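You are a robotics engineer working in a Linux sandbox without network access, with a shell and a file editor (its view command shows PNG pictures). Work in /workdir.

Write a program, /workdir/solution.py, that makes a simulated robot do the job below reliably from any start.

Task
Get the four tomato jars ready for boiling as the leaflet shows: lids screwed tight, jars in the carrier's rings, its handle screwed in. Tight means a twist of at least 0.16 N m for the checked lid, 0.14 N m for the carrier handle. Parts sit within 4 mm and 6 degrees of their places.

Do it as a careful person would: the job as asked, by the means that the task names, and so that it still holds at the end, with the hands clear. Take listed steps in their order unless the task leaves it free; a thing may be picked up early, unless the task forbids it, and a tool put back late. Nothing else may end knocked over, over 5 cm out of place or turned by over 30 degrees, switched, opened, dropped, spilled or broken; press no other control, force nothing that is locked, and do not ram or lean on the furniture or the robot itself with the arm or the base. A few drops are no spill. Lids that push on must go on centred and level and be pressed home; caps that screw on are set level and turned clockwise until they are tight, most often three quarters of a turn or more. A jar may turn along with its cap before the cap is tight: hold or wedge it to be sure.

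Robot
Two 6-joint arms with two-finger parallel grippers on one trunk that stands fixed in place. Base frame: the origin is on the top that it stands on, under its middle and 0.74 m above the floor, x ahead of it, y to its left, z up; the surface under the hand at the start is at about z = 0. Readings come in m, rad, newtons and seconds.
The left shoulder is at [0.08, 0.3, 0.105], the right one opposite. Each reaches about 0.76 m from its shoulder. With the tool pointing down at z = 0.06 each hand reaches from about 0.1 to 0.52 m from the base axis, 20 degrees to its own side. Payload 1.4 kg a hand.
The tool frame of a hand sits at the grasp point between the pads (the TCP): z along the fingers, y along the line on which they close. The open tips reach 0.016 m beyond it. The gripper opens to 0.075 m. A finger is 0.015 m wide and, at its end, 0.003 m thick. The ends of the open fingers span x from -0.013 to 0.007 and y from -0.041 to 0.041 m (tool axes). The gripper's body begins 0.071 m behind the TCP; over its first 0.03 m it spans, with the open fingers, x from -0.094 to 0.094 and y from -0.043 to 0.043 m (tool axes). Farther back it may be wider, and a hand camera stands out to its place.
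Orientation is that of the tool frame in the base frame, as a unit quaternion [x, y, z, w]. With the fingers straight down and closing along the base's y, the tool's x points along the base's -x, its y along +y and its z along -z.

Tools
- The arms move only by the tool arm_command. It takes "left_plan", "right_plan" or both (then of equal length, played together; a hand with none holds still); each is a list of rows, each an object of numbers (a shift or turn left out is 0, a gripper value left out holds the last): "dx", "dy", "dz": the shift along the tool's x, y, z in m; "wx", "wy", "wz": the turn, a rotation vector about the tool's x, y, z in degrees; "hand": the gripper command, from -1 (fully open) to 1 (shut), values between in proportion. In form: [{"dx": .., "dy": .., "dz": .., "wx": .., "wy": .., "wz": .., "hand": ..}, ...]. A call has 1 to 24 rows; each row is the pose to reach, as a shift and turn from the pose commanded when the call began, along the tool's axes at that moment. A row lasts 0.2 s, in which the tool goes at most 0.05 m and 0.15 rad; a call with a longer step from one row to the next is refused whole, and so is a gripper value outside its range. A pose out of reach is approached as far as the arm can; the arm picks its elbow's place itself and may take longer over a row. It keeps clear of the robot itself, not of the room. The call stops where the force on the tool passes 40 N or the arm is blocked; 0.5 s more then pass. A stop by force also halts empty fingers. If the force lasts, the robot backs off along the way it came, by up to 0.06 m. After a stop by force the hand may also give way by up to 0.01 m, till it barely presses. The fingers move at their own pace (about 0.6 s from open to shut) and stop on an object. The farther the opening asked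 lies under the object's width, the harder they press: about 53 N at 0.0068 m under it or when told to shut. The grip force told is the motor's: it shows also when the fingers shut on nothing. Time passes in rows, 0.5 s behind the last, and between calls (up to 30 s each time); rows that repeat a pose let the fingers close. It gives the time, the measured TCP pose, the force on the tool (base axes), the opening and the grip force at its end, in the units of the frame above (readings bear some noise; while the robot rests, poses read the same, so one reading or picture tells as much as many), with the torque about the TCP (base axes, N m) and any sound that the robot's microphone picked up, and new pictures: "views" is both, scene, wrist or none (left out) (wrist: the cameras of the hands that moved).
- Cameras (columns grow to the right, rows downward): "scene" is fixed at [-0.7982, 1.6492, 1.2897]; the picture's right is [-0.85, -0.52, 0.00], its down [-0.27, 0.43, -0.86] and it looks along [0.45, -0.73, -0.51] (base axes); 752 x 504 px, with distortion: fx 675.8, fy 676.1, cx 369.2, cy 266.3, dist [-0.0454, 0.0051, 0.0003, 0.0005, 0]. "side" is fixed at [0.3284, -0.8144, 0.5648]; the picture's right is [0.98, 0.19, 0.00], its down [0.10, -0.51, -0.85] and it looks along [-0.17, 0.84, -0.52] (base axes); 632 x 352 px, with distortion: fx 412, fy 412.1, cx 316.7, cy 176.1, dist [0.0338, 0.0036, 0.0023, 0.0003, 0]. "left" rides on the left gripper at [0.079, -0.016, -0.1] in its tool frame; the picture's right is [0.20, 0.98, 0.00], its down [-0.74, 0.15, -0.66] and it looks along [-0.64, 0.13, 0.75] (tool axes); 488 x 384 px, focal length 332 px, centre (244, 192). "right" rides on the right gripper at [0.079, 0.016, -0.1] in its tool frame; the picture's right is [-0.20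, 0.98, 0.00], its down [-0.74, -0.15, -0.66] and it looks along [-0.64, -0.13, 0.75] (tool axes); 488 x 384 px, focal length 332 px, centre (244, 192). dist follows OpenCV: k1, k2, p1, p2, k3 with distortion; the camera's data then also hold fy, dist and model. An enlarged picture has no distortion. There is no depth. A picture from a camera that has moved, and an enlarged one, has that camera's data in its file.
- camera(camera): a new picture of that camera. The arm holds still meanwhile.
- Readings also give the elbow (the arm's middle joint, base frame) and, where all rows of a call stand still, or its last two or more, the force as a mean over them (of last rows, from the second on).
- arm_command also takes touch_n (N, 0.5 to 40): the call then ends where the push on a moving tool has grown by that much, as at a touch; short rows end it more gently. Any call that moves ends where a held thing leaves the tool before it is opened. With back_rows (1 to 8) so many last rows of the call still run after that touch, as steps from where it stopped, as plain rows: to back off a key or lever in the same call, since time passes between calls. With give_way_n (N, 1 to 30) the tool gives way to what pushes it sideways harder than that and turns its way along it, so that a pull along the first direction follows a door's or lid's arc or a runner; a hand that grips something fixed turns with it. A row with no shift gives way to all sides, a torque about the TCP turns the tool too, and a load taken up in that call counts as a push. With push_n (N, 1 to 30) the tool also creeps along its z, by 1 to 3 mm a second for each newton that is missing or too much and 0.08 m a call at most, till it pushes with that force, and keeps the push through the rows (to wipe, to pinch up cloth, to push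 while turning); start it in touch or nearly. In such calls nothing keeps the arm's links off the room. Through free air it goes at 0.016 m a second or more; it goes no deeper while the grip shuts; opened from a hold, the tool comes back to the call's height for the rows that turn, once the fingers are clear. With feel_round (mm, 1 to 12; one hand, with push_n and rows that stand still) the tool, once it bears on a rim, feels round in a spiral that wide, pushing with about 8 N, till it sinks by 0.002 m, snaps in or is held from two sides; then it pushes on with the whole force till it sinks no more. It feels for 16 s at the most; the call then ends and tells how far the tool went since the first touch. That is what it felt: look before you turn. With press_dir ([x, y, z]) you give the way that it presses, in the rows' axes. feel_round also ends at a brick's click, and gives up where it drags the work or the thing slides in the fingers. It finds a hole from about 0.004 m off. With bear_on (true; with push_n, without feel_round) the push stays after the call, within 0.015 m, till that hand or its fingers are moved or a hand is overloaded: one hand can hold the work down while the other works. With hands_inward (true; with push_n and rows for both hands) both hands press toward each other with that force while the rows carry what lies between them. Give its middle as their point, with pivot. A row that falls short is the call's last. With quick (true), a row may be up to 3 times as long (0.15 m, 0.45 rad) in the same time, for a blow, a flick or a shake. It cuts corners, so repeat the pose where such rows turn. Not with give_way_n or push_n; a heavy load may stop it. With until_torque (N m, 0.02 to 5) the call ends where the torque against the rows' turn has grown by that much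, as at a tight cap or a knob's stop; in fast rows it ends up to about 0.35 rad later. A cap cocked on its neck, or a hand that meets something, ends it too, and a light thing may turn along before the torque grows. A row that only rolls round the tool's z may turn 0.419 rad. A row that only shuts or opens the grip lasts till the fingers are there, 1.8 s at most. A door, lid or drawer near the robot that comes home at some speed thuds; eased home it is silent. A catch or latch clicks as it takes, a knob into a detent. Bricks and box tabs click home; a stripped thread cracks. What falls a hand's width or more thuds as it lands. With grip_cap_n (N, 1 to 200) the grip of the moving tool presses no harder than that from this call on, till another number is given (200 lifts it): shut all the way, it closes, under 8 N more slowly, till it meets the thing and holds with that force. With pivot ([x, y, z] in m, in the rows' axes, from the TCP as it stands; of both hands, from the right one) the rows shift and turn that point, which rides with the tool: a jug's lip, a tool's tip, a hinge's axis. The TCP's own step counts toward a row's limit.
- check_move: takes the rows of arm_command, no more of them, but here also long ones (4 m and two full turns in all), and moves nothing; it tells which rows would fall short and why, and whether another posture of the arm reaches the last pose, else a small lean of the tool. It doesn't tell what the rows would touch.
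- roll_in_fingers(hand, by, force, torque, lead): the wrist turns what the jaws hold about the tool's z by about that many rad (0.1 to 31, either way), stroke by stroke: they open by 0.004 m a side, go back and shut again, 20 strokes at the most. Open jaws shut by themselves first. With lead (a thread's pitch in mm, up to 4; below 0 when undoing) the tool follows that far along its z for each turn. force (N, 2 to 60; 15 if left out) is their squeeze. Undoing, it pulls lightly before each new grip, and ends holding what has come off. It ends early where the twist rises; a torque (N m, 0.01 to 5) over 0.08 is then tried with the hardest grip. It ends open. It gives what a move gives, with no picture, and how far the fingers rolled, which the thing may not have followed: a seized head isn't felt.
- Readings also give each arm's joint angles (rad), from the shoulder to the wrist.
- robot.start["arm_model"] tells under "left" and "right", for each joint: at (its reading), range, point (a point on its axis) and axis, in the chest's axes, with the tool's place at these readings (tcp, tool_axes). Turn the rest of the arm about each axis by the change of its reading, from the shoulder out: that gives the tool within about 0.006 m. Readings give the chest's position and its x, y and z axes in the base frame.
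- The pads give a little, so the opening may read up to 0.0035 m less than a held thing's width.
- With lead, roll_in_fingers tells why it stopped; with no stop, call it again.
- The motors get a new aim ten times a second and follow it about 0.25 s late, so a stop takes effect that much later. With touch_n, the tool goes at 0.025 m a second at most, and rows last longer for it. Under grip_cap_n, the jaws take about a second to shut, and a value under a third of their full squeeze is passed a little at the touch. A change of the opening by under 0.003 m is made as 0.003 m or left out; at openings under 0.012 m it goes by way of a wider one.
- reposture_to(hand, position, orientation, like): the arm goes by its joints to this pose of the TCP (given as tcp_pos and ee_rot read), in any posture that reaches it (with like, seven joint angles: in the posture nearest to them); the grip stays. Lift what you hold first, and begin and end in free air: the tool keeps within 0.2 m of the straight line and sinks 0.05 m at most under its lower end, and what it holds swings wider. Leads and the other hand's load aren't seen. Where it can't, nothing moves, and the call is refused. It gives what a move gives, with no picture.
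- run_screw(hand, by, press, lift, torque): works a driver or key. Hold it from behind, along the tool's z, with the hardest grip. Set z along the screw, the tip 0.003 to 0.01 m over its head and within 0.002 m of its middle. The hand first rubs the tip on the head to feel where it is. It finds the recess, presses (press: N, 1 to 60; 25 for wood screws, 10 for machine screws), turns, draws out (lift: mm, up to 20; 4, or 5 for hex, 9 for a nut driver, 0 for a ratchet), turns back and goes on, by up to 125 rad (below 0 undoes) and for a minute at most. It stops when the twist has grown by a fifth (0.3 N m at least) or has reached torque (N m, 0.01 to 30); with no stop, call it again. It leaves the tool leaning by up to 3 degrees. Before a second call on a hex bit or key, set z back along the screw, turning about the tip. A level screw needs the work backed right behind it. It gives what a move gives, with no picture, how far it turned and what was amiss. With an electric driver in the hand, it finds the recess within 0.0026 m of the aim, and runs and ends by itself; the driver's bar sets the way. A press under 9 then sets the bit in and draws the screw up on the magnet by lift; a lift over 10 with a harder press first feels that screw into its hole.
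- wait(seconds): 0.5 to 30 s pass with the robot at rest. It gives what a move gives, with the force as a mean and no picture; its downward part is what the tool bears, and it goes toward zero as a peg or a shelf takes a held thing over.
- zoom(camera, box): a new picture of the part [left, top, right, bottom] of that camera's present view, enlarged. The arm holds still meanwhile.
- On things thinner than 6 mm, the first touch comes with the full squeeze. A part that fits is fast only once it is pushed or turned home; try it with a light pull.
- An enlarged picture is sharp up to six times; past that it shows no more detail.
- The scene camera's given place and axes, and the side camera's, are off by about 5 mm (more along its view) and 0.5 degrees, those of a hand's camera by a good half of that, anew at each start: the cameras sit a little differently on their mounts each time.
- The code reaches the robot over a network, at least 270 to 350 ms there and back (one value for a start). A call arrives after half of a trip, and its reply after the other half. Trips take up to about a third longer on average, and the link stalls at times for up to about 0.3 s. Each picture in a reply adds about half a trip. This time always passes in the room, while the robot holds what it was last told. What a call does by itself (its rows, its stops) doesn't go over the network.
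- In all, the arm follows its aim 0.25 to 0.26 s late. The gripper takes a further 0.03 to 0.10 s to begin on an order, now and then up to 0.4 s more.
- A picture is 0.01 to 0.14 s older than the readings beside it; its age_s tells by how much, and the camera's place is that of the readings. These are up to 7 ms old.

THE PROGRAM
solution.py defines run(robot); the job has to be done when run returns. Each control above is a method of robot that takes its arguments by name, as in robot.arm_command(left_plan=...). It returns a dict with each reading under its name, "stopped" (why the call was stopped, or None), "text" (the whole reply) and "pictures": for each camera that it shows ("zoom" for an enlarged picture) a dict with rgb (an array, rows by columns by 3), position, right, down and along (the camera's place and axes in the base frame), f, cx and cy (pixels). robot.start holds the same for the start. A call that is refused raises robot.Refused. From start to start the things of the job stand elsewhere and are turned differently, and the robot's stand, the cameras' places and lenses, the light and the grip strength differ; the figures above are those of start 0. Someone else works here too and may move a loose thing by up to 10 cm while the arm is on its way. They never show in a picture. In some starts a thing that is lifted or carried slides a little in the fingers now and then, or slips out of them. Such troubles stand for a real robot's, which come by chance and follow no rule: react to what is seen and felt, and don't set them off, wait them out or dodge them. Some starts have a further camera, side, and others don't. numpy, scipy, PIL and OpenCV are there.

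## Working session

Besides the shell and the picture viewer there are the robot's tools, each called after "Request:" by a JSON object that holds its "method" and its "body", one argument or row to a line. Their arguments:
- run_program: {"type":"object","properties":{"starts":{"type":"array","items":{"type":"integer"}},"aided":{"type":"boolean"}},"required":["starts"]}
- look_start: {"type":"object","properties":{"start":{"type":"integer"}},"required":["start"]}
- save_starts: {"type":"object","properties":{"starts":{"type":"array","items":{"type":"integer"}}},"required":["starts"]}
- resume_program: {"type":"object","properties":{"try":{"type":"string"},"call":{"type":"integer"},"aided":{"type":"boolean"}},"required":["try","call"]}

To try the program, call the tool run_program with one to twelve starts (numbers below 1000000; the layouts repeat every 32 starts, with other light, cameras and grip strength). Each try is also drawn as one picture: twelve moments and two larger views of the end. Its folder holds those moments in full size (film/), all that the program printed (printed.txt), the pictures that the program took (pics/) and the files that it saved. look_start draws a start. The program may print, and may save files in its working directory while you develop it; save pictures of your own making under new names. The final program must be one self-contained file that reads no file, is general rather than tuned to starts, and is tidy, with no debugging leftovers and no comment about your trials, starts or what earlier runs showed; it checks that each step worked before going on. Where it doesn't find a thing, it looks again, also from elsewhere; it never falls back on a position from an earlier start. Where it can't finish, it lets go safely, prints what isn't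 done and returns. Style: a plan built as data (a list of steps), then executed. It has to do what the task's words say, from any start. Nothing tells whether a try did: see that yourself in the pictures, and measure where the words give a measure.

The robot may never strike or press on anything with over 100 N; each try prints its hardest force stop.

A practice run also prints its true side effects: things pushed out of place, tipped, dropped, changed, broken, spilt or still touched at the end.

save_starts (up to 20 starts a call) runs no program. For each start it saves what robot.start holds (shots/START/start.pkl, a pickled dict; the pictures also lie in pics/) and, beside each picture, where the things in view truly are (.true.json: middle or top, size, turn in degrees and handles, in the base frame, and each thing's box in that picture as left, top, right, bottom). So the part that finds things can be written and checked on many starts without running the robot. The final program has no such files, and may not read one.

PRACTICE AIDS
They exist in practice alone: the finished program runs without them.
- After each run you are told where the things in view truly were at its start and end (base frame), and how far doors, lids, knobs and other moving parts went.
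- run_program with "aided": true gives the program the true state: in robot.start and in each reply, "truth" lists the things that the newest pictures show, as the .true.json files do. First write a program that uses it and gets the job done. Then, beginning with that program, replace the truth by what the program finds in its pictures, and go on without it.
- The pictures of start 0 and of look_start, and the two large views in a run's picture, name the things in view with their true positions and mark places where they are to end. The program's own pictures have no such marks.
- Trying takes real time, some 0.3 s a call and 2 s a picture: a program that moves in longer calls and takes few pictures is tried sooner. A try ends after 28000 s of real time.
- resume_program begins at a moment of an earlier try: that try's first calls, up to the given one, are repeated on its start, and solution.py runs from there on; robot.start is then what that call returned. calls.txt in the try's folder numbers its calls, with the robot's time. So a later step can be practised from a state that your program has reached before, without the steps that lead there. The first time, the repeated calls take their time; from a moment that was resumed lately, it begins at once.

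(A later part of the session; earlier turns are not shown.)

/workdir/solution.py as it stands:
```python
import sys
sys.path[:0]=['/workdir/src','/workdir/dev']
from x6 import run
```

```bash
cd /workdir; ls; wc -l src/*.py dev/*.py; ls runs | tail -20
```

```text
dev
final.py
mont.py
pics
runs
shots
solution.py
src
start0
tools_dump.py
tools_dump2.py
v
   189 src/a_geom.py
   145 src/b_space.py
   218 src/c_arm.py
   153 src/d_calib.py
   196 src/e_see.py
   210 src/f_find.py
   215 src/g_cell.py
   204 src/h_plan.py
   279 src/i_skill.py
   282 src/j_main.py
    44 dev/arm0.py
    11 dev/build.py
    23 dev/cam0.py
    45 dev/collect.py
    57 dev/collect2.py
    21 dev/data.py
    57 dev/devrun.py
    24 dev/dv.py
    24 dev/e1.py
    34 dev/e2.py
    23 dev/e3.py
    22 dev/e4.py
     4 dev/ed.py
    28 dev/ev.py
    16 dev/ev2.py
    77 dev/exp.py
     8 dev/ht.py
     8 dev/ht2.py
     6 dev/jt.py
    50 dev/kin.py
    19 dev/kin0.py
     9 dev/lg.py
    54 dev/p1.py
    13 dev/p2.py
    20 dev/p3.py
    17 dev/p4.py
    27 dev/p5.py
    10 dev/p6.py
    26 dev/rec.py
    17 dev/rubplot.py
    15 dev/sv.py
    11 dev/sv2.py
    22 dev/t1.py
    12 dev/t10.py
    19 dev/t11.py
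    30 dev/t12.py
     8 dev/t13.py
    19 dev/t14.py
    16 dev/t15.py
    33 dev/t16.py
     8 dev/t17.py
     7 dev/t18.py
    43 dev/t19.py
    19 dev/t2.py
    26 dev/t20.py
    27 dev/t21.py
     7 dev/t22.py
     8 dev/t23.py
    19 dev/t24.py
    27 dev/t25.py
     6 dev/t26.py
    11 dev/t27.py
    33 dev/t28.py
    23 dev/t29.py
    45 dev/t3.py
    16 dev/t30.py
    16 dev/t31.py
    11 dev/t32.py
    11 dev/t33.py
    12 dev/t34.py
     8 dev/t35.py
     8 dev/t36.py
    13 dev/t37.py
    10 dev/t38.py
    27 dev/t39.py
     2 dev/t39n.py
    28 dev/t4.py
    10 dev/t40.py
    29 dev/t5.py
    20 dev/t6.py
    33 dev/t7.py
    18 dev/t8.py
    31 dev/t9.py
     5 dev/vv.py
    28 dev/x1.py
    33 dev/x2.py
    29 dev/x3.py
    13 dev/x4.py
    25 dev/x5.py
    14 dev/x6.py
  3829 total
021_start15
022_start15
023_start15
023_start17
023_start20
023_start8
024_start11
024_start15
024_start17
024_start22
024_start26
024_start29
024_start3
024_start5
025_start22
025_start26
025_start29
025_start3
025_start5
025_start7
```

```bash
cd /workdir; cat src/i_skill.py
```

```text
from h_plan import *  # DEV
# ---------------------------------------------------------------------------
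# Picking up, setting down and screwing
# ---------------------------------------------------------------------------

FAST, SLOW = 0.1, 0.035  # rad a row, along a thread and at its end


def best_hold(cell, arm, thing, places, grip, rise=LIFT):
    """The best of these places for a grip, and the tool's pose there."""
    T, cost = holds(cell, arm, thing, places, grip, rise)
    if np.isinf(cost.min()):
        raise Trouble(f"the {arm.hand} arm has no room for the {thing.kind.name}")
    return places[cost.argmin()], T[cost.argmin()]


def same_hold(T, place, grip):
    """The tool's pose for a grip on a part at this place that is turned most like T."""
    options = place @ turn(2, rad(np.arange(0, 360, 0.25))) @ grip.T
    return options[norm((options - T)[:, :3, :3].reshape(-1, 9)).argmin()]


def room_above(cell, arm, T, rise):
    """A pose above T for the loaded hand: by rise at least, and above the jars if the arm can."""
    poses = lifted(T, np.arange(rise, max(rise, 0.17 - T[2, 3]) + 0.005, 0.01)[:, None])
    space = Space(arm, cell.shapes(arm), arm.width, arm.held.grip.carrying(arm.held.thing.kind))
    return poses[max(np.cumprod(space.rate(poses, 0.06)[1] > 0.004).sum() - 1, 0)]


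def stand_before(cell, arm, grip, T, alone=True):
    if alone:
        cell.park(cell.other(arm))
    with cell.risking(T):
        cell.go(arm, inverse(arm.hand, backed(T, grip.back))[0], grip.opening)


def close_fingers(arm, grip, name):
    arm.set_grip(grip.width - 0.01)
    trace("closed", arm)  # DEV
    if not -0.005 < arm.width - grip.width < 0.002:
        arm.set_grip(grip.opening)
        raise Trouble(f"the fingers did not close on the {name} as they should")


def take_hold(cell, arm, grip, T, name):
    """Move the open hand along its fingers to T, and close it there."""
    with cell.risking(T):
        arm.settle(backed(T, grip.back), 0.002)
        if not arm.feel_toward(T, 12) or norm((arm.T - T)[:3, 3]) < 0.007:
            arm.settle(T)
        trace("at grip", arm, T)  # DEV
        if norm((arm.T - T)[:3, 3]) > 0.004:
            raise Trouble(f"the fingers met something on their way to the {name}")
        close_fingers(arm, grip, name)


def open_fingers(arm, grip, push=0):
    """Open, and take back a push at the same time."""
    arm.send(raised(arm.aim, 0.0002 * push)[None], grip=1 - 2 * grip.opening / OPENING)
    arm.aim = arm.read


def pick_up(cell, arm, thing, grip):
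    """Take a part; tells False, with nothing touched, when a last look does not show it where it was."""
    T = best_hold(cell, arm, thing, thing.T[None], grip)[1]
    stand_before(cell, arm, grip, T)
    view = cell.view(arm, thing.at, thing.kind.half + 0.03)
    if thing.in_sight(view) > 0.5:
        shown = follow_up(thing, thing.views + [view])
        trace("last look", thing, shown)  # DEV
        if not shown and (thing.missed_at is None or norm(thing.at - thing.missed_at) > 0.005):
            thing.missed_at = thing.at
            return False
        T = same_hold(T, thing.T, grip)
    take_hold(cell, arm, grip, T, thing.kind.name)
    arm.held = Held(thing, grip.as_it_lies(inv(arm.T) @ thing.T))
    if arm.glide(room_above(cell, arm, arm.T, LIFT), 0.015) not in (None, FELL_SHORT):
        raise Trouble(f"the {thing.kind.name} did not come up")
    return True


def look_in_hand(cell, arm, base=None):
    """Measure anew how the held part sits in the fingers, and where the part below it is, as far as they show."""
    thing, grip = arm.held.thing, arm.held.grip
    view = cell.view(arm)
    thing.T = view.tool @ inv(grip.T)
    tilt = 0.12 if thing.kind is LID else 0.01
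    shown = thing.kind is not HANDLE and thing.in_sight(view) > 0.4 and follow_up(thing, [view], [0.004, 0.004, tilt, tilt], 0.01)
    if shown:
        arm.held.grip = grip.as_it_lies(inv(view.tool) @ thing.T)
    trace("in hand", thing, shown, untwist(grip.T @ inv(arm.held.grip.T)) * [1e3, 1e3, 1e3, 57, 57, 57])  # DEV
    if base is not None:
        view.hide(np.column_stack([apply(thing.T, np.r_[thing.kind.spheres[:, :3], [0 * Z]]), np.r_[thing.kind.spheres[:, 3], 0.012]]))
        if base.in_sight(view) > 0.35:
            shown = follow_up(base, [view], [0.003, 0.0005, 0.002, 0.002])
            trace("base", base, shown)  # DEV


def bring_over(cell, arm, places, rise=LIFT, base=None):
    """Bring the held part high over the best of these places, which go with the base; returns the tool's goal."""
    thing = arm.held.thing
    for _ in range(3):
        grip, was = arm.held.grip, base and base.at
        place, T = best_hold(cell, arm, thing, places, grip, rise)
        cell.go(arm, inverse(arm.hand, room_above(cell, arm, T, rise))[0])
        look_in_hand(cell, arm, base)
        if base is not None:
            places = place = pose((base.at - was) * [1, 1, 0]) @ place[None]
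        if angle(grip.T[2, :3], arm.held.grip.T[2, :3]) < 0.06:
            break
    T = same_hold(T, place.reshape(4, 4), arm.held.grip)
    arm.settle(raised(T, arm.T[2, 3] - T[2, 3]), 0.002, 2)
    return T


def hover(arm, T, height):
    if arm.glide(raised(T, height), 0.012):
        raise Trouble(f"the {arm.held.thing.kind.name} was stopped on its way down")
    arm.settle(raised(T, height), 0.0006, 4)
    trace("hover", arm, raised(T, height))  # DEV


def pressing(arm, force):
    return {"push_n": force, "press_dir": [float(v) for v in -arm.T[2, :3]]}


def let_go(arm):
    thing, grip = arm.held.thing, arm.held.grip
    thing.T, thing.views, arm.held = arm.T @ inv(grip.T), [], None
    open_fingers(arm, grip)
    arm.glide(backed(thing.T @ grip.T, grip.back), 0.015)
    return thing


def put_down(cell, arm, places):
    """Put the held part on the best of these free places."""
    T = bring_over(cell, arm, places)
    hover(arm, T, 0.012)
    met = arm.feel_toward(raised(T, -0.018))
    trace("down", arm, T, met)  # DEV
    if not met or arm.T[2, 3] - T[2, 3] > 0.012:
        cell.misses.append(T)
        raise Trouble(f"the {arm.held.thing.kind.name} did not come to rest where it should")
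    let_go(arm)


def put_home(cell, arm, place, rim, base=None):
    """Lower the held part into its seat; rim is how much higher it stands when it has missed."""
    T = bring_over(cell, arm, place[None], base=base)
    hover(arm, T, rim + 0.007)
    arm.feel_toward(raised(T, -0.012))
    trace("down", arm, T)  # DEV
    if arm.T[2, 3] - T[2, 3] > 0.4 * rim:
        arm.send(np.array([arm.aim] * 3), feel_round=6, **pressing(arm, 8))
        trace("felt", arm, T, arm.reply["text"])  # DEV
    if arm.T[2, 3] - T[2, 3] > 0.4 * rim:
        raise Trouble(f"the {arm.held.thing.kind.name} did not go into its place")


def watch_stud(cell, holder, T):
    """Bring the free arm to where it sees the stud while the holder goes down to T; returns its view and the stud's top."""
    arm, near = cell.other(holder), apply(cell.carrier, STUD_TOP * Z)
    low = [balls(robot_spheres(holder.hand, inverse(holder.hand, raised(T, by))[0], holder.width)) for by in (0, 0.05, 0.1)]
    tried = np.zeros((0, 1, 3))
    for _ in range(3):
        q = cell.vantage(arm, near, near, (0.27, 0.31, 0.35, 0.4), (0.28, 0.35, 0.43), cell.shapes(arm) + low + holder.held.thing.shapes(),
                         cell.obstacles([holder.held.thing]) + low, lambda ways: 4 * ramp(angle(ways, tried), 0.3, 0.1).sum(0))
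        if q is None:
            break
        cell.go(arm, q, OPENING)
        view = cell.view(arm, near + 0.01 * Z, 0.035)
        stud, score = match_edges(view, STUD_END, near, 0.008)
        trace("stud", (stud, stud - near, view.T[:3, 3] - near), round(float(score), 2))  # DEV
        if score > 0.15:
            return view, stud
        tried = np.r_[tried, [[view.T[:3, 3] - near]]]
    raise Trouble("did not get to see the stud")


def set_on_stud(cell, arm, T):
    """Lower the held handle to T under the other arm's eye. Where its socket lands on top of the stud, aim better."""
    watcher, knob = cell.other(arm), apply(T @ inv(arm.held.grip.T), arm.held.grip.height * Z)
    empty, stud = watch_stud(cell, arm, T)

    def miss(height):
        """How far the socket is seen beside the stud's axis, if its end is that much over the stud's top."""
        view = cell.view(watcher, apply(cell.carrier, (STUD_TOP + 0.01) * Z), 0.035)
        socket, score = match_edges(view, SOCKET_END, stud + height * Z, 0.018, empty)
        trace("socket", round(height * 1e3), (socket - stud) * 1e3, round(float(score), 2))  # DEV
        if score < 0.05:
            raise Trouble("lost sight of the handle's socket")
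        return (socket - stud) * [1, 1, 0]

    def swung(T, off):
        """The handle can only swing about its knob in the fingers, so that is how it is steered."""
        return pose(knob) @ twist(np.r_[0, 0, 0, np.cross(Z, off) / (knob[2] - THREAD_TOP)]) @ pose(-knob) @ T

    def sink(height):
        """Press lightly down from this height over T, as far as the handle goes."""
        while True:
            arm.play(raised(T, height - np.array([[0.002], [0.006]])))
            was, height = height, arm.T[2, 3] - T[2, 3]
            trace("rub", 0, np.zeros(2), np.zeros(2), (arm.T - T)[:3, 3] * 1e3, arm.held.thing)  # DEV
            if height > was - 0.0008 or height < -0.01:
                return height

    if arm.feel_toward(raised(T, 0.018), 12, 0.012):
        raise Trouble("the handle met something on its way down")
    hover(arm, T, 0.016)
    T, top = swung(T, miss(0.008)), 0.008
    eye = empty.T[:3, 3] - stud
    sunk = (STUD_TOP - THREAD_TOP) * eye * [1, 1, 0] / eye[2]
    for _ in range(20):
        arm.play(raised(T, top + np.array([[0.004], [0.01], [0.01], [0.006], [0.003]])))
        height = sink(top + 0.002)
        off = miss(0)
        if norm(off - sunk) < 0.001 and height < top - 0.004:
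            return cell.park(watcher)
        T, top = swung(T, 0.7 * off), max(height, top)
    raise Trouble("the handle did not find its stud")


def fetch(cell, thing, goals, rise=LIFT, seat=True):
    """Take a part in such a grip that it can be brought to a goal, after putting it down as often as that needs."""
    for _ in range(6):
        arm = first_move(cell, thing, goals, rise, seat)[1] if thing.views else cell.nearer_arm(thing.at)
        if not cell.inspect(arm, thing, 3):
            raise Trouble(f"the {thing.kind.name} is no longer where it was")
        cost, arm, grip, place = first_move(cell, thing, goals, rise, seat)
        trace("plan", thing, round(cost, 2), arm.hand, (GRIPS[thing.kind] + CRAMPED_GRIPS[thing.kind]).index(grip), None if place is None else (place[:3, 3], place[:3, 2]))  # DEV
        if np.isinf(cost):
            break
        if pick_up(cell, arm, thing, grip):
            if place is None:
                return arm
            put_down(cell, arm, place[None])
    raise Trouble(f"found no way to bring the {thing.kind.name} to its place")


def about(point, angles):
    """Turns about the upright axis through a point."""
    return pose(point) @ turn(2, angles) @ pose(-point)


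def stroke(arm, grip, length, pace, push, torque):
    """Press the gripped part down and turn it clockwise; returns how far, and whether the torque ended it."""
    arm.send(np.array([arm.aim] * (3 + push // 7)), **pressing(arm, push))
    start = arm.T
    angles = np.linspace(0, -length, min(int(np.ceil(abs(length) / pace)), 23) + 1)[1:]
    stopped = arm.play(about((start @ inv(grip.T))[:3, 3], angles) @ start, until_torque=torque, **pressing(arm, push))
    turned = start[:3, :3] @ arm.T[:3, :3].T
    trace("stroke", arm, round(float(np.degrees(np.arctan2(turned[1, 0], turned[0, 0])))), stopped and stopped[:60])  # DEV
    return np.arctan2(turned[1, 0], turned[0, 0]), bool(stopped) and "torque" in stopped


def screw(cell, thing, strokes, most, push, torque, helper=None):
    """Screw a part down until two strokes running end on the torque, by `most` rad at most; tells if they did."""
    arm, grip, first, length = strokes
    trace("strokes", arm.hand, round(float(np.degrees(np.arctan2(grip.T[0, 2], -grip.T[2, 2])))), round(float(np.degrees(length))))  # DEV
    stand_before(cell, arm, grip, first, not helper)
    take_hold(cell, arm, grip, first, thing.kind.name)
    stops = 0
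    while True:
        step = SLOW if stops or helper else FAST
        turned, stopped = stroke(arm, grip, min(length, 22 * step, most + 0.1), step, push, torque)
        stops = stopped * (1 + stops * (turned < 0.3))
        thing.turned, most = thing.turned + turned, most - max(turned, 0.2)
        open_fingers(arm, grip, push)
        if helper:
            helper.take_readings(arm.reply)
            if helper.width < 2 * JAR_R - 0.007:
                raise Trouble("the jar slipped out of the fingers that held it still")
        if stops == 2 or most < 0:
            break
        arm.play(about(thing.at, np.linspace(-turned, 0, int(abs(turned) / 0.135) + 2)) @ first)
        arm.settle(first, 0.001)
        close_fingers(arm, grip, thing.kind.name)
    arm.glide(backed(about(thing.at, -turned) @ first, grip.back), 0.015)
    return stops == 2
```

```bash
cd /workdir; cat src/j_main.py; cat dev/devrun.py; cat dev/build.py
```

```text
from i_skill import *  # DEV
# ---------------------------------------------------------------------------
# The steps of the job
# ---------------------------------------------------------------------------

SET_HEIGHT = {JAR: PLATE_H + JAR_H / 2, LID: 0.091, HANDLE: 0.084}
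TIGHT_HEIGHT = {LID: 0.087, HANDLE: 0.078}
LID_TURN, HANDLE_TURN = rad(280), rad(8 * 360)
LID_TORQUE, HANDLE_TORQUE = 0.3, 0.25  # N m, with a margin for the friction of the joints
STUD = "stud"
TRIES = 4


@contextlib.contextmanager
def reported(aim):
    """Print a trouble that comes up on the way to an aim, and go on."""
    try:
        yield
    except Trouble as trouble:
        print(f"Trying to {aim}: {trouble}.")
        trace("TROUBLE", aim, trouble)  # DEV


def seat_pose(cell, kind, seat):
    """Where a part is when it has just been set in its place."""
    if kind is LID:
        under = cell.seated(JAR, seat).at
    else:
        under = apply(cell.carrier, cell.rings[seat] if kind is JAR else np.zeros(3))
    return pose([*under[:2], SET_HEIGHT[kind]])


def open_seats(cell):
    """The kinds and seats that could take a part now."""
    seats = [(LID if cell.seated(JAR, k) else JAR, k) for k in range(len(RINGS)) if not cell.seated(LID, k)]
    return seats or [(HANDLE, STUD)] * (not cell.seated(HANDLE, STUD))


def map_table(cell):
    """Find the carrier, calibrate both arms on it, and find all else."""
    for arm in cell.arms:
        if arm.T[2, 3] < 0.15:
            arm.follow([arm.q, arm.q - [0, 0.35, 0, 0, 0, 0]])
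    views = cell.survey(0.12 * (cell.surveys > 0))
    sightings = list(filter(None, (sight_carrier(view, [0.3, 0], 0.28) for view in views if view.q[0] > 0)))
    if not sightings:
        raise Trouble("did not find the carrier")
    guess = laid_flat(max(sightings, key=lambda sighting: sighting.holes.sum()).carrier())
    cell.carrier, cell.sightings = calibrate(cell.arms, sightings, guess)
    cell.calibrate_arms()
    for arm in cell.arms:
        arm.white = white_of([view for view in views if view.arm is arm])
    for view in views:
        view.refresh()
    cell.leaflet = find_leaflet(views)
    if cell.leaflet is None:
        raise Trouble("did not find the leaflet")
    cell.boards, cell.trivets = find_boards(views), find_trivet(views)
    cell.rings = RINGS[np.argsort(-norm(apply(cell.carrier, RINGS) - foot("left")))]
    find_parts(cell, views)


def find_parts(cell, views):
    """Find the loose parts in these pictures; while some are missing, in new ones from other places."""
    likely = [(kind, seat_pose(cell, kind, seat)) for kind, seat in open_seats(cell)]
    try:
        for shaken in (0.12, 0.2, None):
            if cell.take_stock(views, likely) or shaken is None:
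                break
            views = cell.survey(shaken)
    finally:
        cell.mapped = True
    for kind, seat in open_seats(cell):
        for thing in cell.loose(kind):
            if norm(thing.at - seat_pose(cell, kind, seat)[:3, 3]) < 0.012:
                with reported(f"see if the {kind.name} has got to its place"):
                    confirm(cell, cell.nearer_arm(thing.at), thing, seat)


def choose(cell, kind, goal, rise=LIFT):
    """The loose part to take next: of those that are easy to bring, the one nearest to the carrier."""
    things = sorted(cell.loose(kind), key=lambda thing: norm(thing.at - cell.carrier[:3, 3]))
    if not things:
        raise Trouble(f"did not find a loose {kind.name}")
    costs = []
    for thing in things[:len(things) * (len(things) > 1)]:
        costs.append(first_move(cell, thing, goal[None], rise)[0])
        if costs[-1] < (2.5 if norm(thing.at - cell.carrier[:3, 3]) < 0.16 else 1) * RELAY_COST:
            return thing
    return things[np.argmin(costs or [0])]


def confirm(cell, arm, thing, seat):
    """Look whether a part that was let go sits upright in its place."""
    place = seat_pose(cell, thing.kind, seat)
    thing.T, thing.seat = place, seat
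    there = False
    try:
        seen = cell.inspect(arm, thing, 3)
        off = thing.at - place[:3, 3]
        there = (seen and norm(off[:2]) < (0.009 if thing.kind is HANDLE else 0.005) and angle(thing.T[:3, 2], Z) < 0.1
                 and -0.009 < off[2] < (0.008 if thing.kind is JAR else 0.004))
        trace("confirm", thing, seen, there, off * 1e3)  # DEV
    finally:
        thing.seat = seat if there else None
    if not there:
        raise Trouble(f"the {thing.kind.name} does not sit in its place")
    thing.T = pose([*thing.at[:2], place[2, 3]])


def look_again(cell, arm, thing):
    """Measure anew where a seated part is, with the jar under a lid; returns the height that it was seen at, or None."""
    stack = [(other, other.at[2]) for other in cell.things if other.seat == thing.seat]
    height = thing.at[2] if cell.inspect(arm, thing, 3) else None
    trace("again", thing, height is not None)  # DEV
    for other, z in stack:
        other.T = pose([*thing.at[:2], z])
    return height


def look_at_ring(cell, seat):
    """Follow the carrier, should it have shifted, by the holes in an empty ring."""
    ring = Thing(LID, raised(seat_pose(cell, JAR, seat), -JAR_H / 2))
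    carrier = track_carrier(cell.look_at(cell.nearer_arm(ring.at), ring, slants=(0.05, 0.15, 0.3), around=0.09), cell.carrier)
    trace("ring", None if carrier is None else untwist(inv(cell.carrier) @ carrier)[[0, 1, 5]] * [1e3, 1e3, 57])  # DEV
    if carrier is not None:
        for thing in cell.things:
            if thing.seat is not None:
                thing.T = pose(apply(carrier @ inv(cell.carrier), thing.at))
        cell.carrier = carrier


def seat_jar(cell, seat):
    look_at_ring(cell, seat)
    place = seat_pose(cell, JAR, seat)
    arm = fetch(cell, choose(cell, JAR, place), place[None])
    put_home(cell, arm, place, RING_TOP - PLATE_H)
    confirm(cell, arm, let_go(arm), seat)


def set_lid(cell, seat):
    jar = cell.seated(JAR, seat)
    lid = choose(cell, LID, seat_pose(cell, LID, seat))
    look_again(cell, cell.nearer_arm(lid.at), jar)
    place = seat_pose(cell, LID, seat)
    arm = fetch(cell, lid, place[None])
    put_home(cell, arm, place, 0.006, jar)
    confirm(cell, arm, let_go(arm), seat)


def run_lid_down(cell, seat):
    """Pressed down, the jar stays still until the lid is nearly tight."""
    lid = cell.seated(LID, seat)
    lid.T = pose([*lid.at[:2], TIGHT_HEIGHT[LID]])
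    arm = plan_strokes(cell, lid, LID_TURNS)[0]
    look_again(cell, arm, lid)
    screw(cell, lid, plan_strokes(cell, lid, LID_TURNS), LID_TURN - lid.turned, 20, 0.16)
    lid.down = True


def tighten_lid(cell, seat):
    """One hand holds the jar while the other turns the lid."""
    lid, jar = cell.seated(LID, seat), cell.seated(JAR, seat)
    look_again(cell, cell.nearer_arm(lid.at), lid)
    (helper, pinch, T), strokes = plan_held_strokes(cell, lid, jar)
    stand_before(cell, helper, pinch, T)
    take_hold(cell, helper, pinch, T, "jar")
    trace("pinched", jar, np.array([-unit(helper.T[:3, 2] * [1, 1, 0]) @ (helper.T - T)[:3, 3]]) * 1e3)  # DEV
    with cell.risking(T):
        tight = screw(cell, lid, strokes, 2 * np.pi, 8, LID_TORQUE, helper)
    cell.park(cell.other(helper))
    open_fingers(helper, pinch)
    helper.glide(backed(T, pinch.back), 0.015)
    check_tight(cell, cell.other(helper), lid, tight)


def check_tight(cell, arm, thing, tight):
    """A part is tight if the torque ended its turning, and it is seen to be down on its seat."""
    if not tight:
        raise Trouble(f"the {thing.kind.name} turns on and on")
    height = look_again(cell, arm, thing)
    if height is None or height > TIGHT_HEIGHT[thing.kind] + 0.003:
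        raise Trouble(f"the {thing.kind.name} is not seen to be screwed home")
    thing.tight = True


def set_handle(cell, seat):
    rise, lids = 0.095, [cell.seated(LID, k) for k in range(len(RINGS))]
    handle = choose(cell, HANDLE, seat_pose(cell, HANDLE, seat), rise)
    for lid in lids:
        look_again(cell, cell.nearer_arm(handle.at), lid)
    cell.carrier = pose(np.mean([lid.at for lid in lids], 0) * [1, 1, 0], cell.carrier[:3, :3])
    places = seat_pose(cell, HANDLE, seat)[None]
    arm = fetch(cell, handle, places, rise)
    set_on_stud(cell, arm, bring_over(cell, arm, places, rise))
    confirm(cell, arm, let_go(arm), seat)


def tighten_handle(cell, seat):
    handle = cell.seated(HANDLE, seat)
    handle.T = pose([*handle.at[:2], (SET_HEIGHT[HANDLE] + TIGHT_HEIGHT[HANDLE]) / 2])
    arm = plan_strokes(cell, handle, KNOB_TURNS)[0]
    look_again(cell, arm, handle)
    check_tight(cell, arm, handle, screw(cell, handle, plan_strokes(cell, handle, KNOB_TURNS), HANDLE_TURN, 5, HANDLE_TORQUE))


def unload(cell, arm):
    """Put what a hand holds on a free place; failing that, on whatever is under it."""
    thing = arm.held.thing
    for _ in range(3):
        with reported(f"put the {thing.kind.name} down"):
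            if arm.held:
                arm.glide(room_above(cell, arm, arm.T, LIFT), 0.015)
                put_down(cell, arm, np.concatenate([free_places(cell, thing, upright, 150) for upright in (True, False)
                                                    if thing.kind is not (HANDLE if upright else LID)]))
    if arm.held:
        arm.feel_toward(raised(arm.T, -arm.T[2, 3]))
        let_go(arm)


def clear_hands(cell):
    """Put down what is held, and draw both arms back."""
    for arm in cell.arms:
        with reported(f"clear the {arm.hand} hand"):
            if arm.held:
                unload(cell, arm)
            elif arm.T[2, 3] < 0.16:
                arm.set_grip(max(arm.width, min(arm.width + 0.016, OPENING)))
                ways = np.array([backed(arm.T, 0.05), backed(arm.T, 0.025), raised(arm.T, 0.03), arm.T])
                arm.glide(ways[np.argmax(arm.reach(ways)[1] > 0.01)], 0.015)
    for arm in cell.arms:
        with reported(f"draw the {arm.hand} arm back"):
            cell.park(arm)


def recover(cell):
    clear_hands(cell)
    if cell.rings is not None:
        cell.mapped = False
        find_parts(cell, cell.survey())


class Step:
    def __init__(self, name, act, done, *args):
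        self.name, self.act, self.done, self.args = name, act, done, args
        self.tries = 0


def make_plan():
    def is_(kind, state):
        return lambda cell, seat: bool(getattr(cell.seated(kind, seat), state, False))
    plan = [Step("find the carrier and the parts", map_table, lambda cell: cell.rings is not None)]
    plan += [Step(f"stand jar {k + 1} in its ring", seat_jar, is_(JAR, "upright"), k) for k in range(4)]
    for k in range(4):
        plan += [Step(f"set lid {k + 1} on its jar", set_lid, is_(LID, "upright"), k),
                 Step(f"screw lid {k + 1} down", run_lid_down, is_(LID, "down"), k),
                 Step(f"tighten lid {k + 1}", tighten_lid, is_(LID, "tight"), k)]
    return plan + [Step("set the handle on its stud", set_handle, is_(HANDLE, "upright"), STUD),
                   Step("screw the handle tight", tighten_handle, is_(HANDLE, "tight"), STUD)]


def carry_out(cell, plan):
    """Do the first step that is not done, again and again; returns the steps that remain."""
    while True:
        remaining = [step for step in plan if not step.done(cell, *step.args)]
        if not remaining or remaining[0].tries == TRIES:
            return remaining
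        step = remaining[0]
        step.tries += 1
        trace("STEP", step.name)  # DEV
        with reported(step.name):
            step.act(cell, *step.args)
            continue
        with reported("find the parts again"):
            recover(cell)


def run(robot):
    cell = Cell(robot)
    remaining = carry_out(cell, make_plan())
    clear_hands(cell)
    print("Not done: " + "; ".join(step.name for step in remaining) if remaining else "All done.")
"""Development only: runs the job with logs, and can go on from a saved step."""
import os,sys,pickle,time,traceback,glob,io
import g_cell,h_plan,i_skill,j_main
from j_main import *
from rec import *
np.set_printoptions(precision=1,suppress=True,linewidth=250)
G={}
NAMES={'JAR':JAR,'LID':LID,'HANDLE':HANDLE}
class P(pickle.Pickler):
    def persistent_id(s,o):
        if isinstance(o,Rec): return 'robot'
        if isinstance(o,Kind): return o.name.upper()
        if isinstance(o,Sighting): return 'none'
class U(pickle.Unpickler):
    def persistent_load(s,k): return G.get('robot') if k=='robot' else NAMES.get(k)
def true_of(t):
    r=G['robot'];c=[x for x in (r.truth or []) if x['name'].split()[-1]==t.kind.name]
    if not c: return ''
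    x=min(c,key=lambda x:norm(t.at-x['centre']));return f" err{(t.at-x['centre'])*1e3} tt{x['tilt']} ty{x['yaw']:.0f}"
def fmt(w,prev):
    if isinstance(w,Thing): return f"{w.kind.name}{(w.at*1e3).round().astype(int)} t{np.degrees(angle(w.T[:3,2],Z)):.0f} h{np.degrees(np.arctan2(w.T[1,2],w.T[0,2])):.0f}"+true_of(w)
    if isinstance(w,Arm): return f"{w.hand[0]}{w.T[:3,3]*1e3} F{w.force} M{w.torque[2]:.2f} w{w.width*1e3:.1f} g{w.grip_force:.0f}"
    if isinstance(w,np.ndarray) and w.shape==(4,4) and isinstance(prev,Arm): return f"off{(prev.T-w)[:3,3]*1e3} {np.degrees(norm(untwist(inv(w)@prev.T)[3:])):.1f}deg"
    if isinstance(w,str) and '\n' in w: return ' | '.join(l for l in w.split('\n') if not l.startswith(('left_','right_','time_s','chest','truth','right joints','left joints')))[:400]
    if isinstance(w,tuple): return ' '.join(str(np.round(np.asarray(x)*1e3).astype(int)) for x in w)
    return str(w)
def trace(*words):
    r=G['robot'];n=G['base']+len(r.log)-1
    note(f"{r.t:6.1f} c{n} v{len(G['views'])}",*[fmt(w,p) for w,p in zip(words,(None,)+words)])
    if words[0] in('STEP','MARK'):
        with open(f'state_{r.t:.1f}.pkl','wb') as f: P(f).dump((G['cell'],n))
        save()
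def save():
    G['robot'].save();pickle.dump(G['views'],open('views.pkl','wb'))
for m in (g_cell,h_plan,i_skill,j_main): m.trace=trace
_view=Cell.view
def view(s,arm,*a):
    v=_view(s,arm,*a);G['views'].append(dict(hand=arm.hand,q=v.q,f=v.f,centre=v.centre,width=v.width,load=v.load,T=v.T,tool=v.tool,white=arm.white,n=len(G['robot'].log)-1,truth=G['robot'].truth,free=cv2.imencode('.png',v.free)[1],jpg=cv2.imencode('.jpg',v.rgb,[1,97,cv2.IMWRITE_JPEG_SAMPLING_FACTOR,cv2.IMWRITE_JPEG_SAMPLING_FACTOR_444])[1]));return v
Cell.view=view
def begin(robot):
    r=G['robot']=Rec(robot);G['views']=[];G['base']=0
    if robot.start.get('time_s',1)==0: cell=Cell(r)
    else:
        no=os.getcwd().split('start')[-1];f=sorted(glob.glob(f"/workdir/runs/*_start{no}/state_{robot.start['time_s']:.1f}.pkl"))[-1]
        cell,G['base']=U(open(f,'rb')).load()
    G['cell']=cell;return cell
def runner(job):
    def run(robot):
        cell=begin(robot)
        try: job(cell)
        except Exception: print(traceback.format_exc()[-600:]);note(traceback.format_exc())
        save();print('t %.0f cpu %.0f'%(G['robot'].t,time.process_time()))
    return run
@runner
def run(cell):
    remaining=carry_out(cell,make_plan());trace('MARK');clear_hands(cell)
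    print("Not done from: "+remaining[0].name if remaining else "All done.")
import glob,sys,re
parts=[]
for f in sorted(glob.glob('/workdir/src/[a-j]_*.py')):
    parts.append(''.join(l for l in open(f) if not l.rstrip().endswith('# DEV')).strip('\n'))
s='\n\n\n'.join(parts)+'\n'
assert 'trace(' not in s
compile(s,'solution.py','exec')
open('/workdir/final.py','w').write(s)
if sys.argv[1]=='final': open('/workdir/solution.py','w').write(s)
else: open('/workdir/solution.py','w').write(f"import sys\nsys.path[:0]=['/workdir/src','/workdir/dev']\nfrom {sys.argv[1]} import run\n")
print(len(s.split('\n')),'lines')
```

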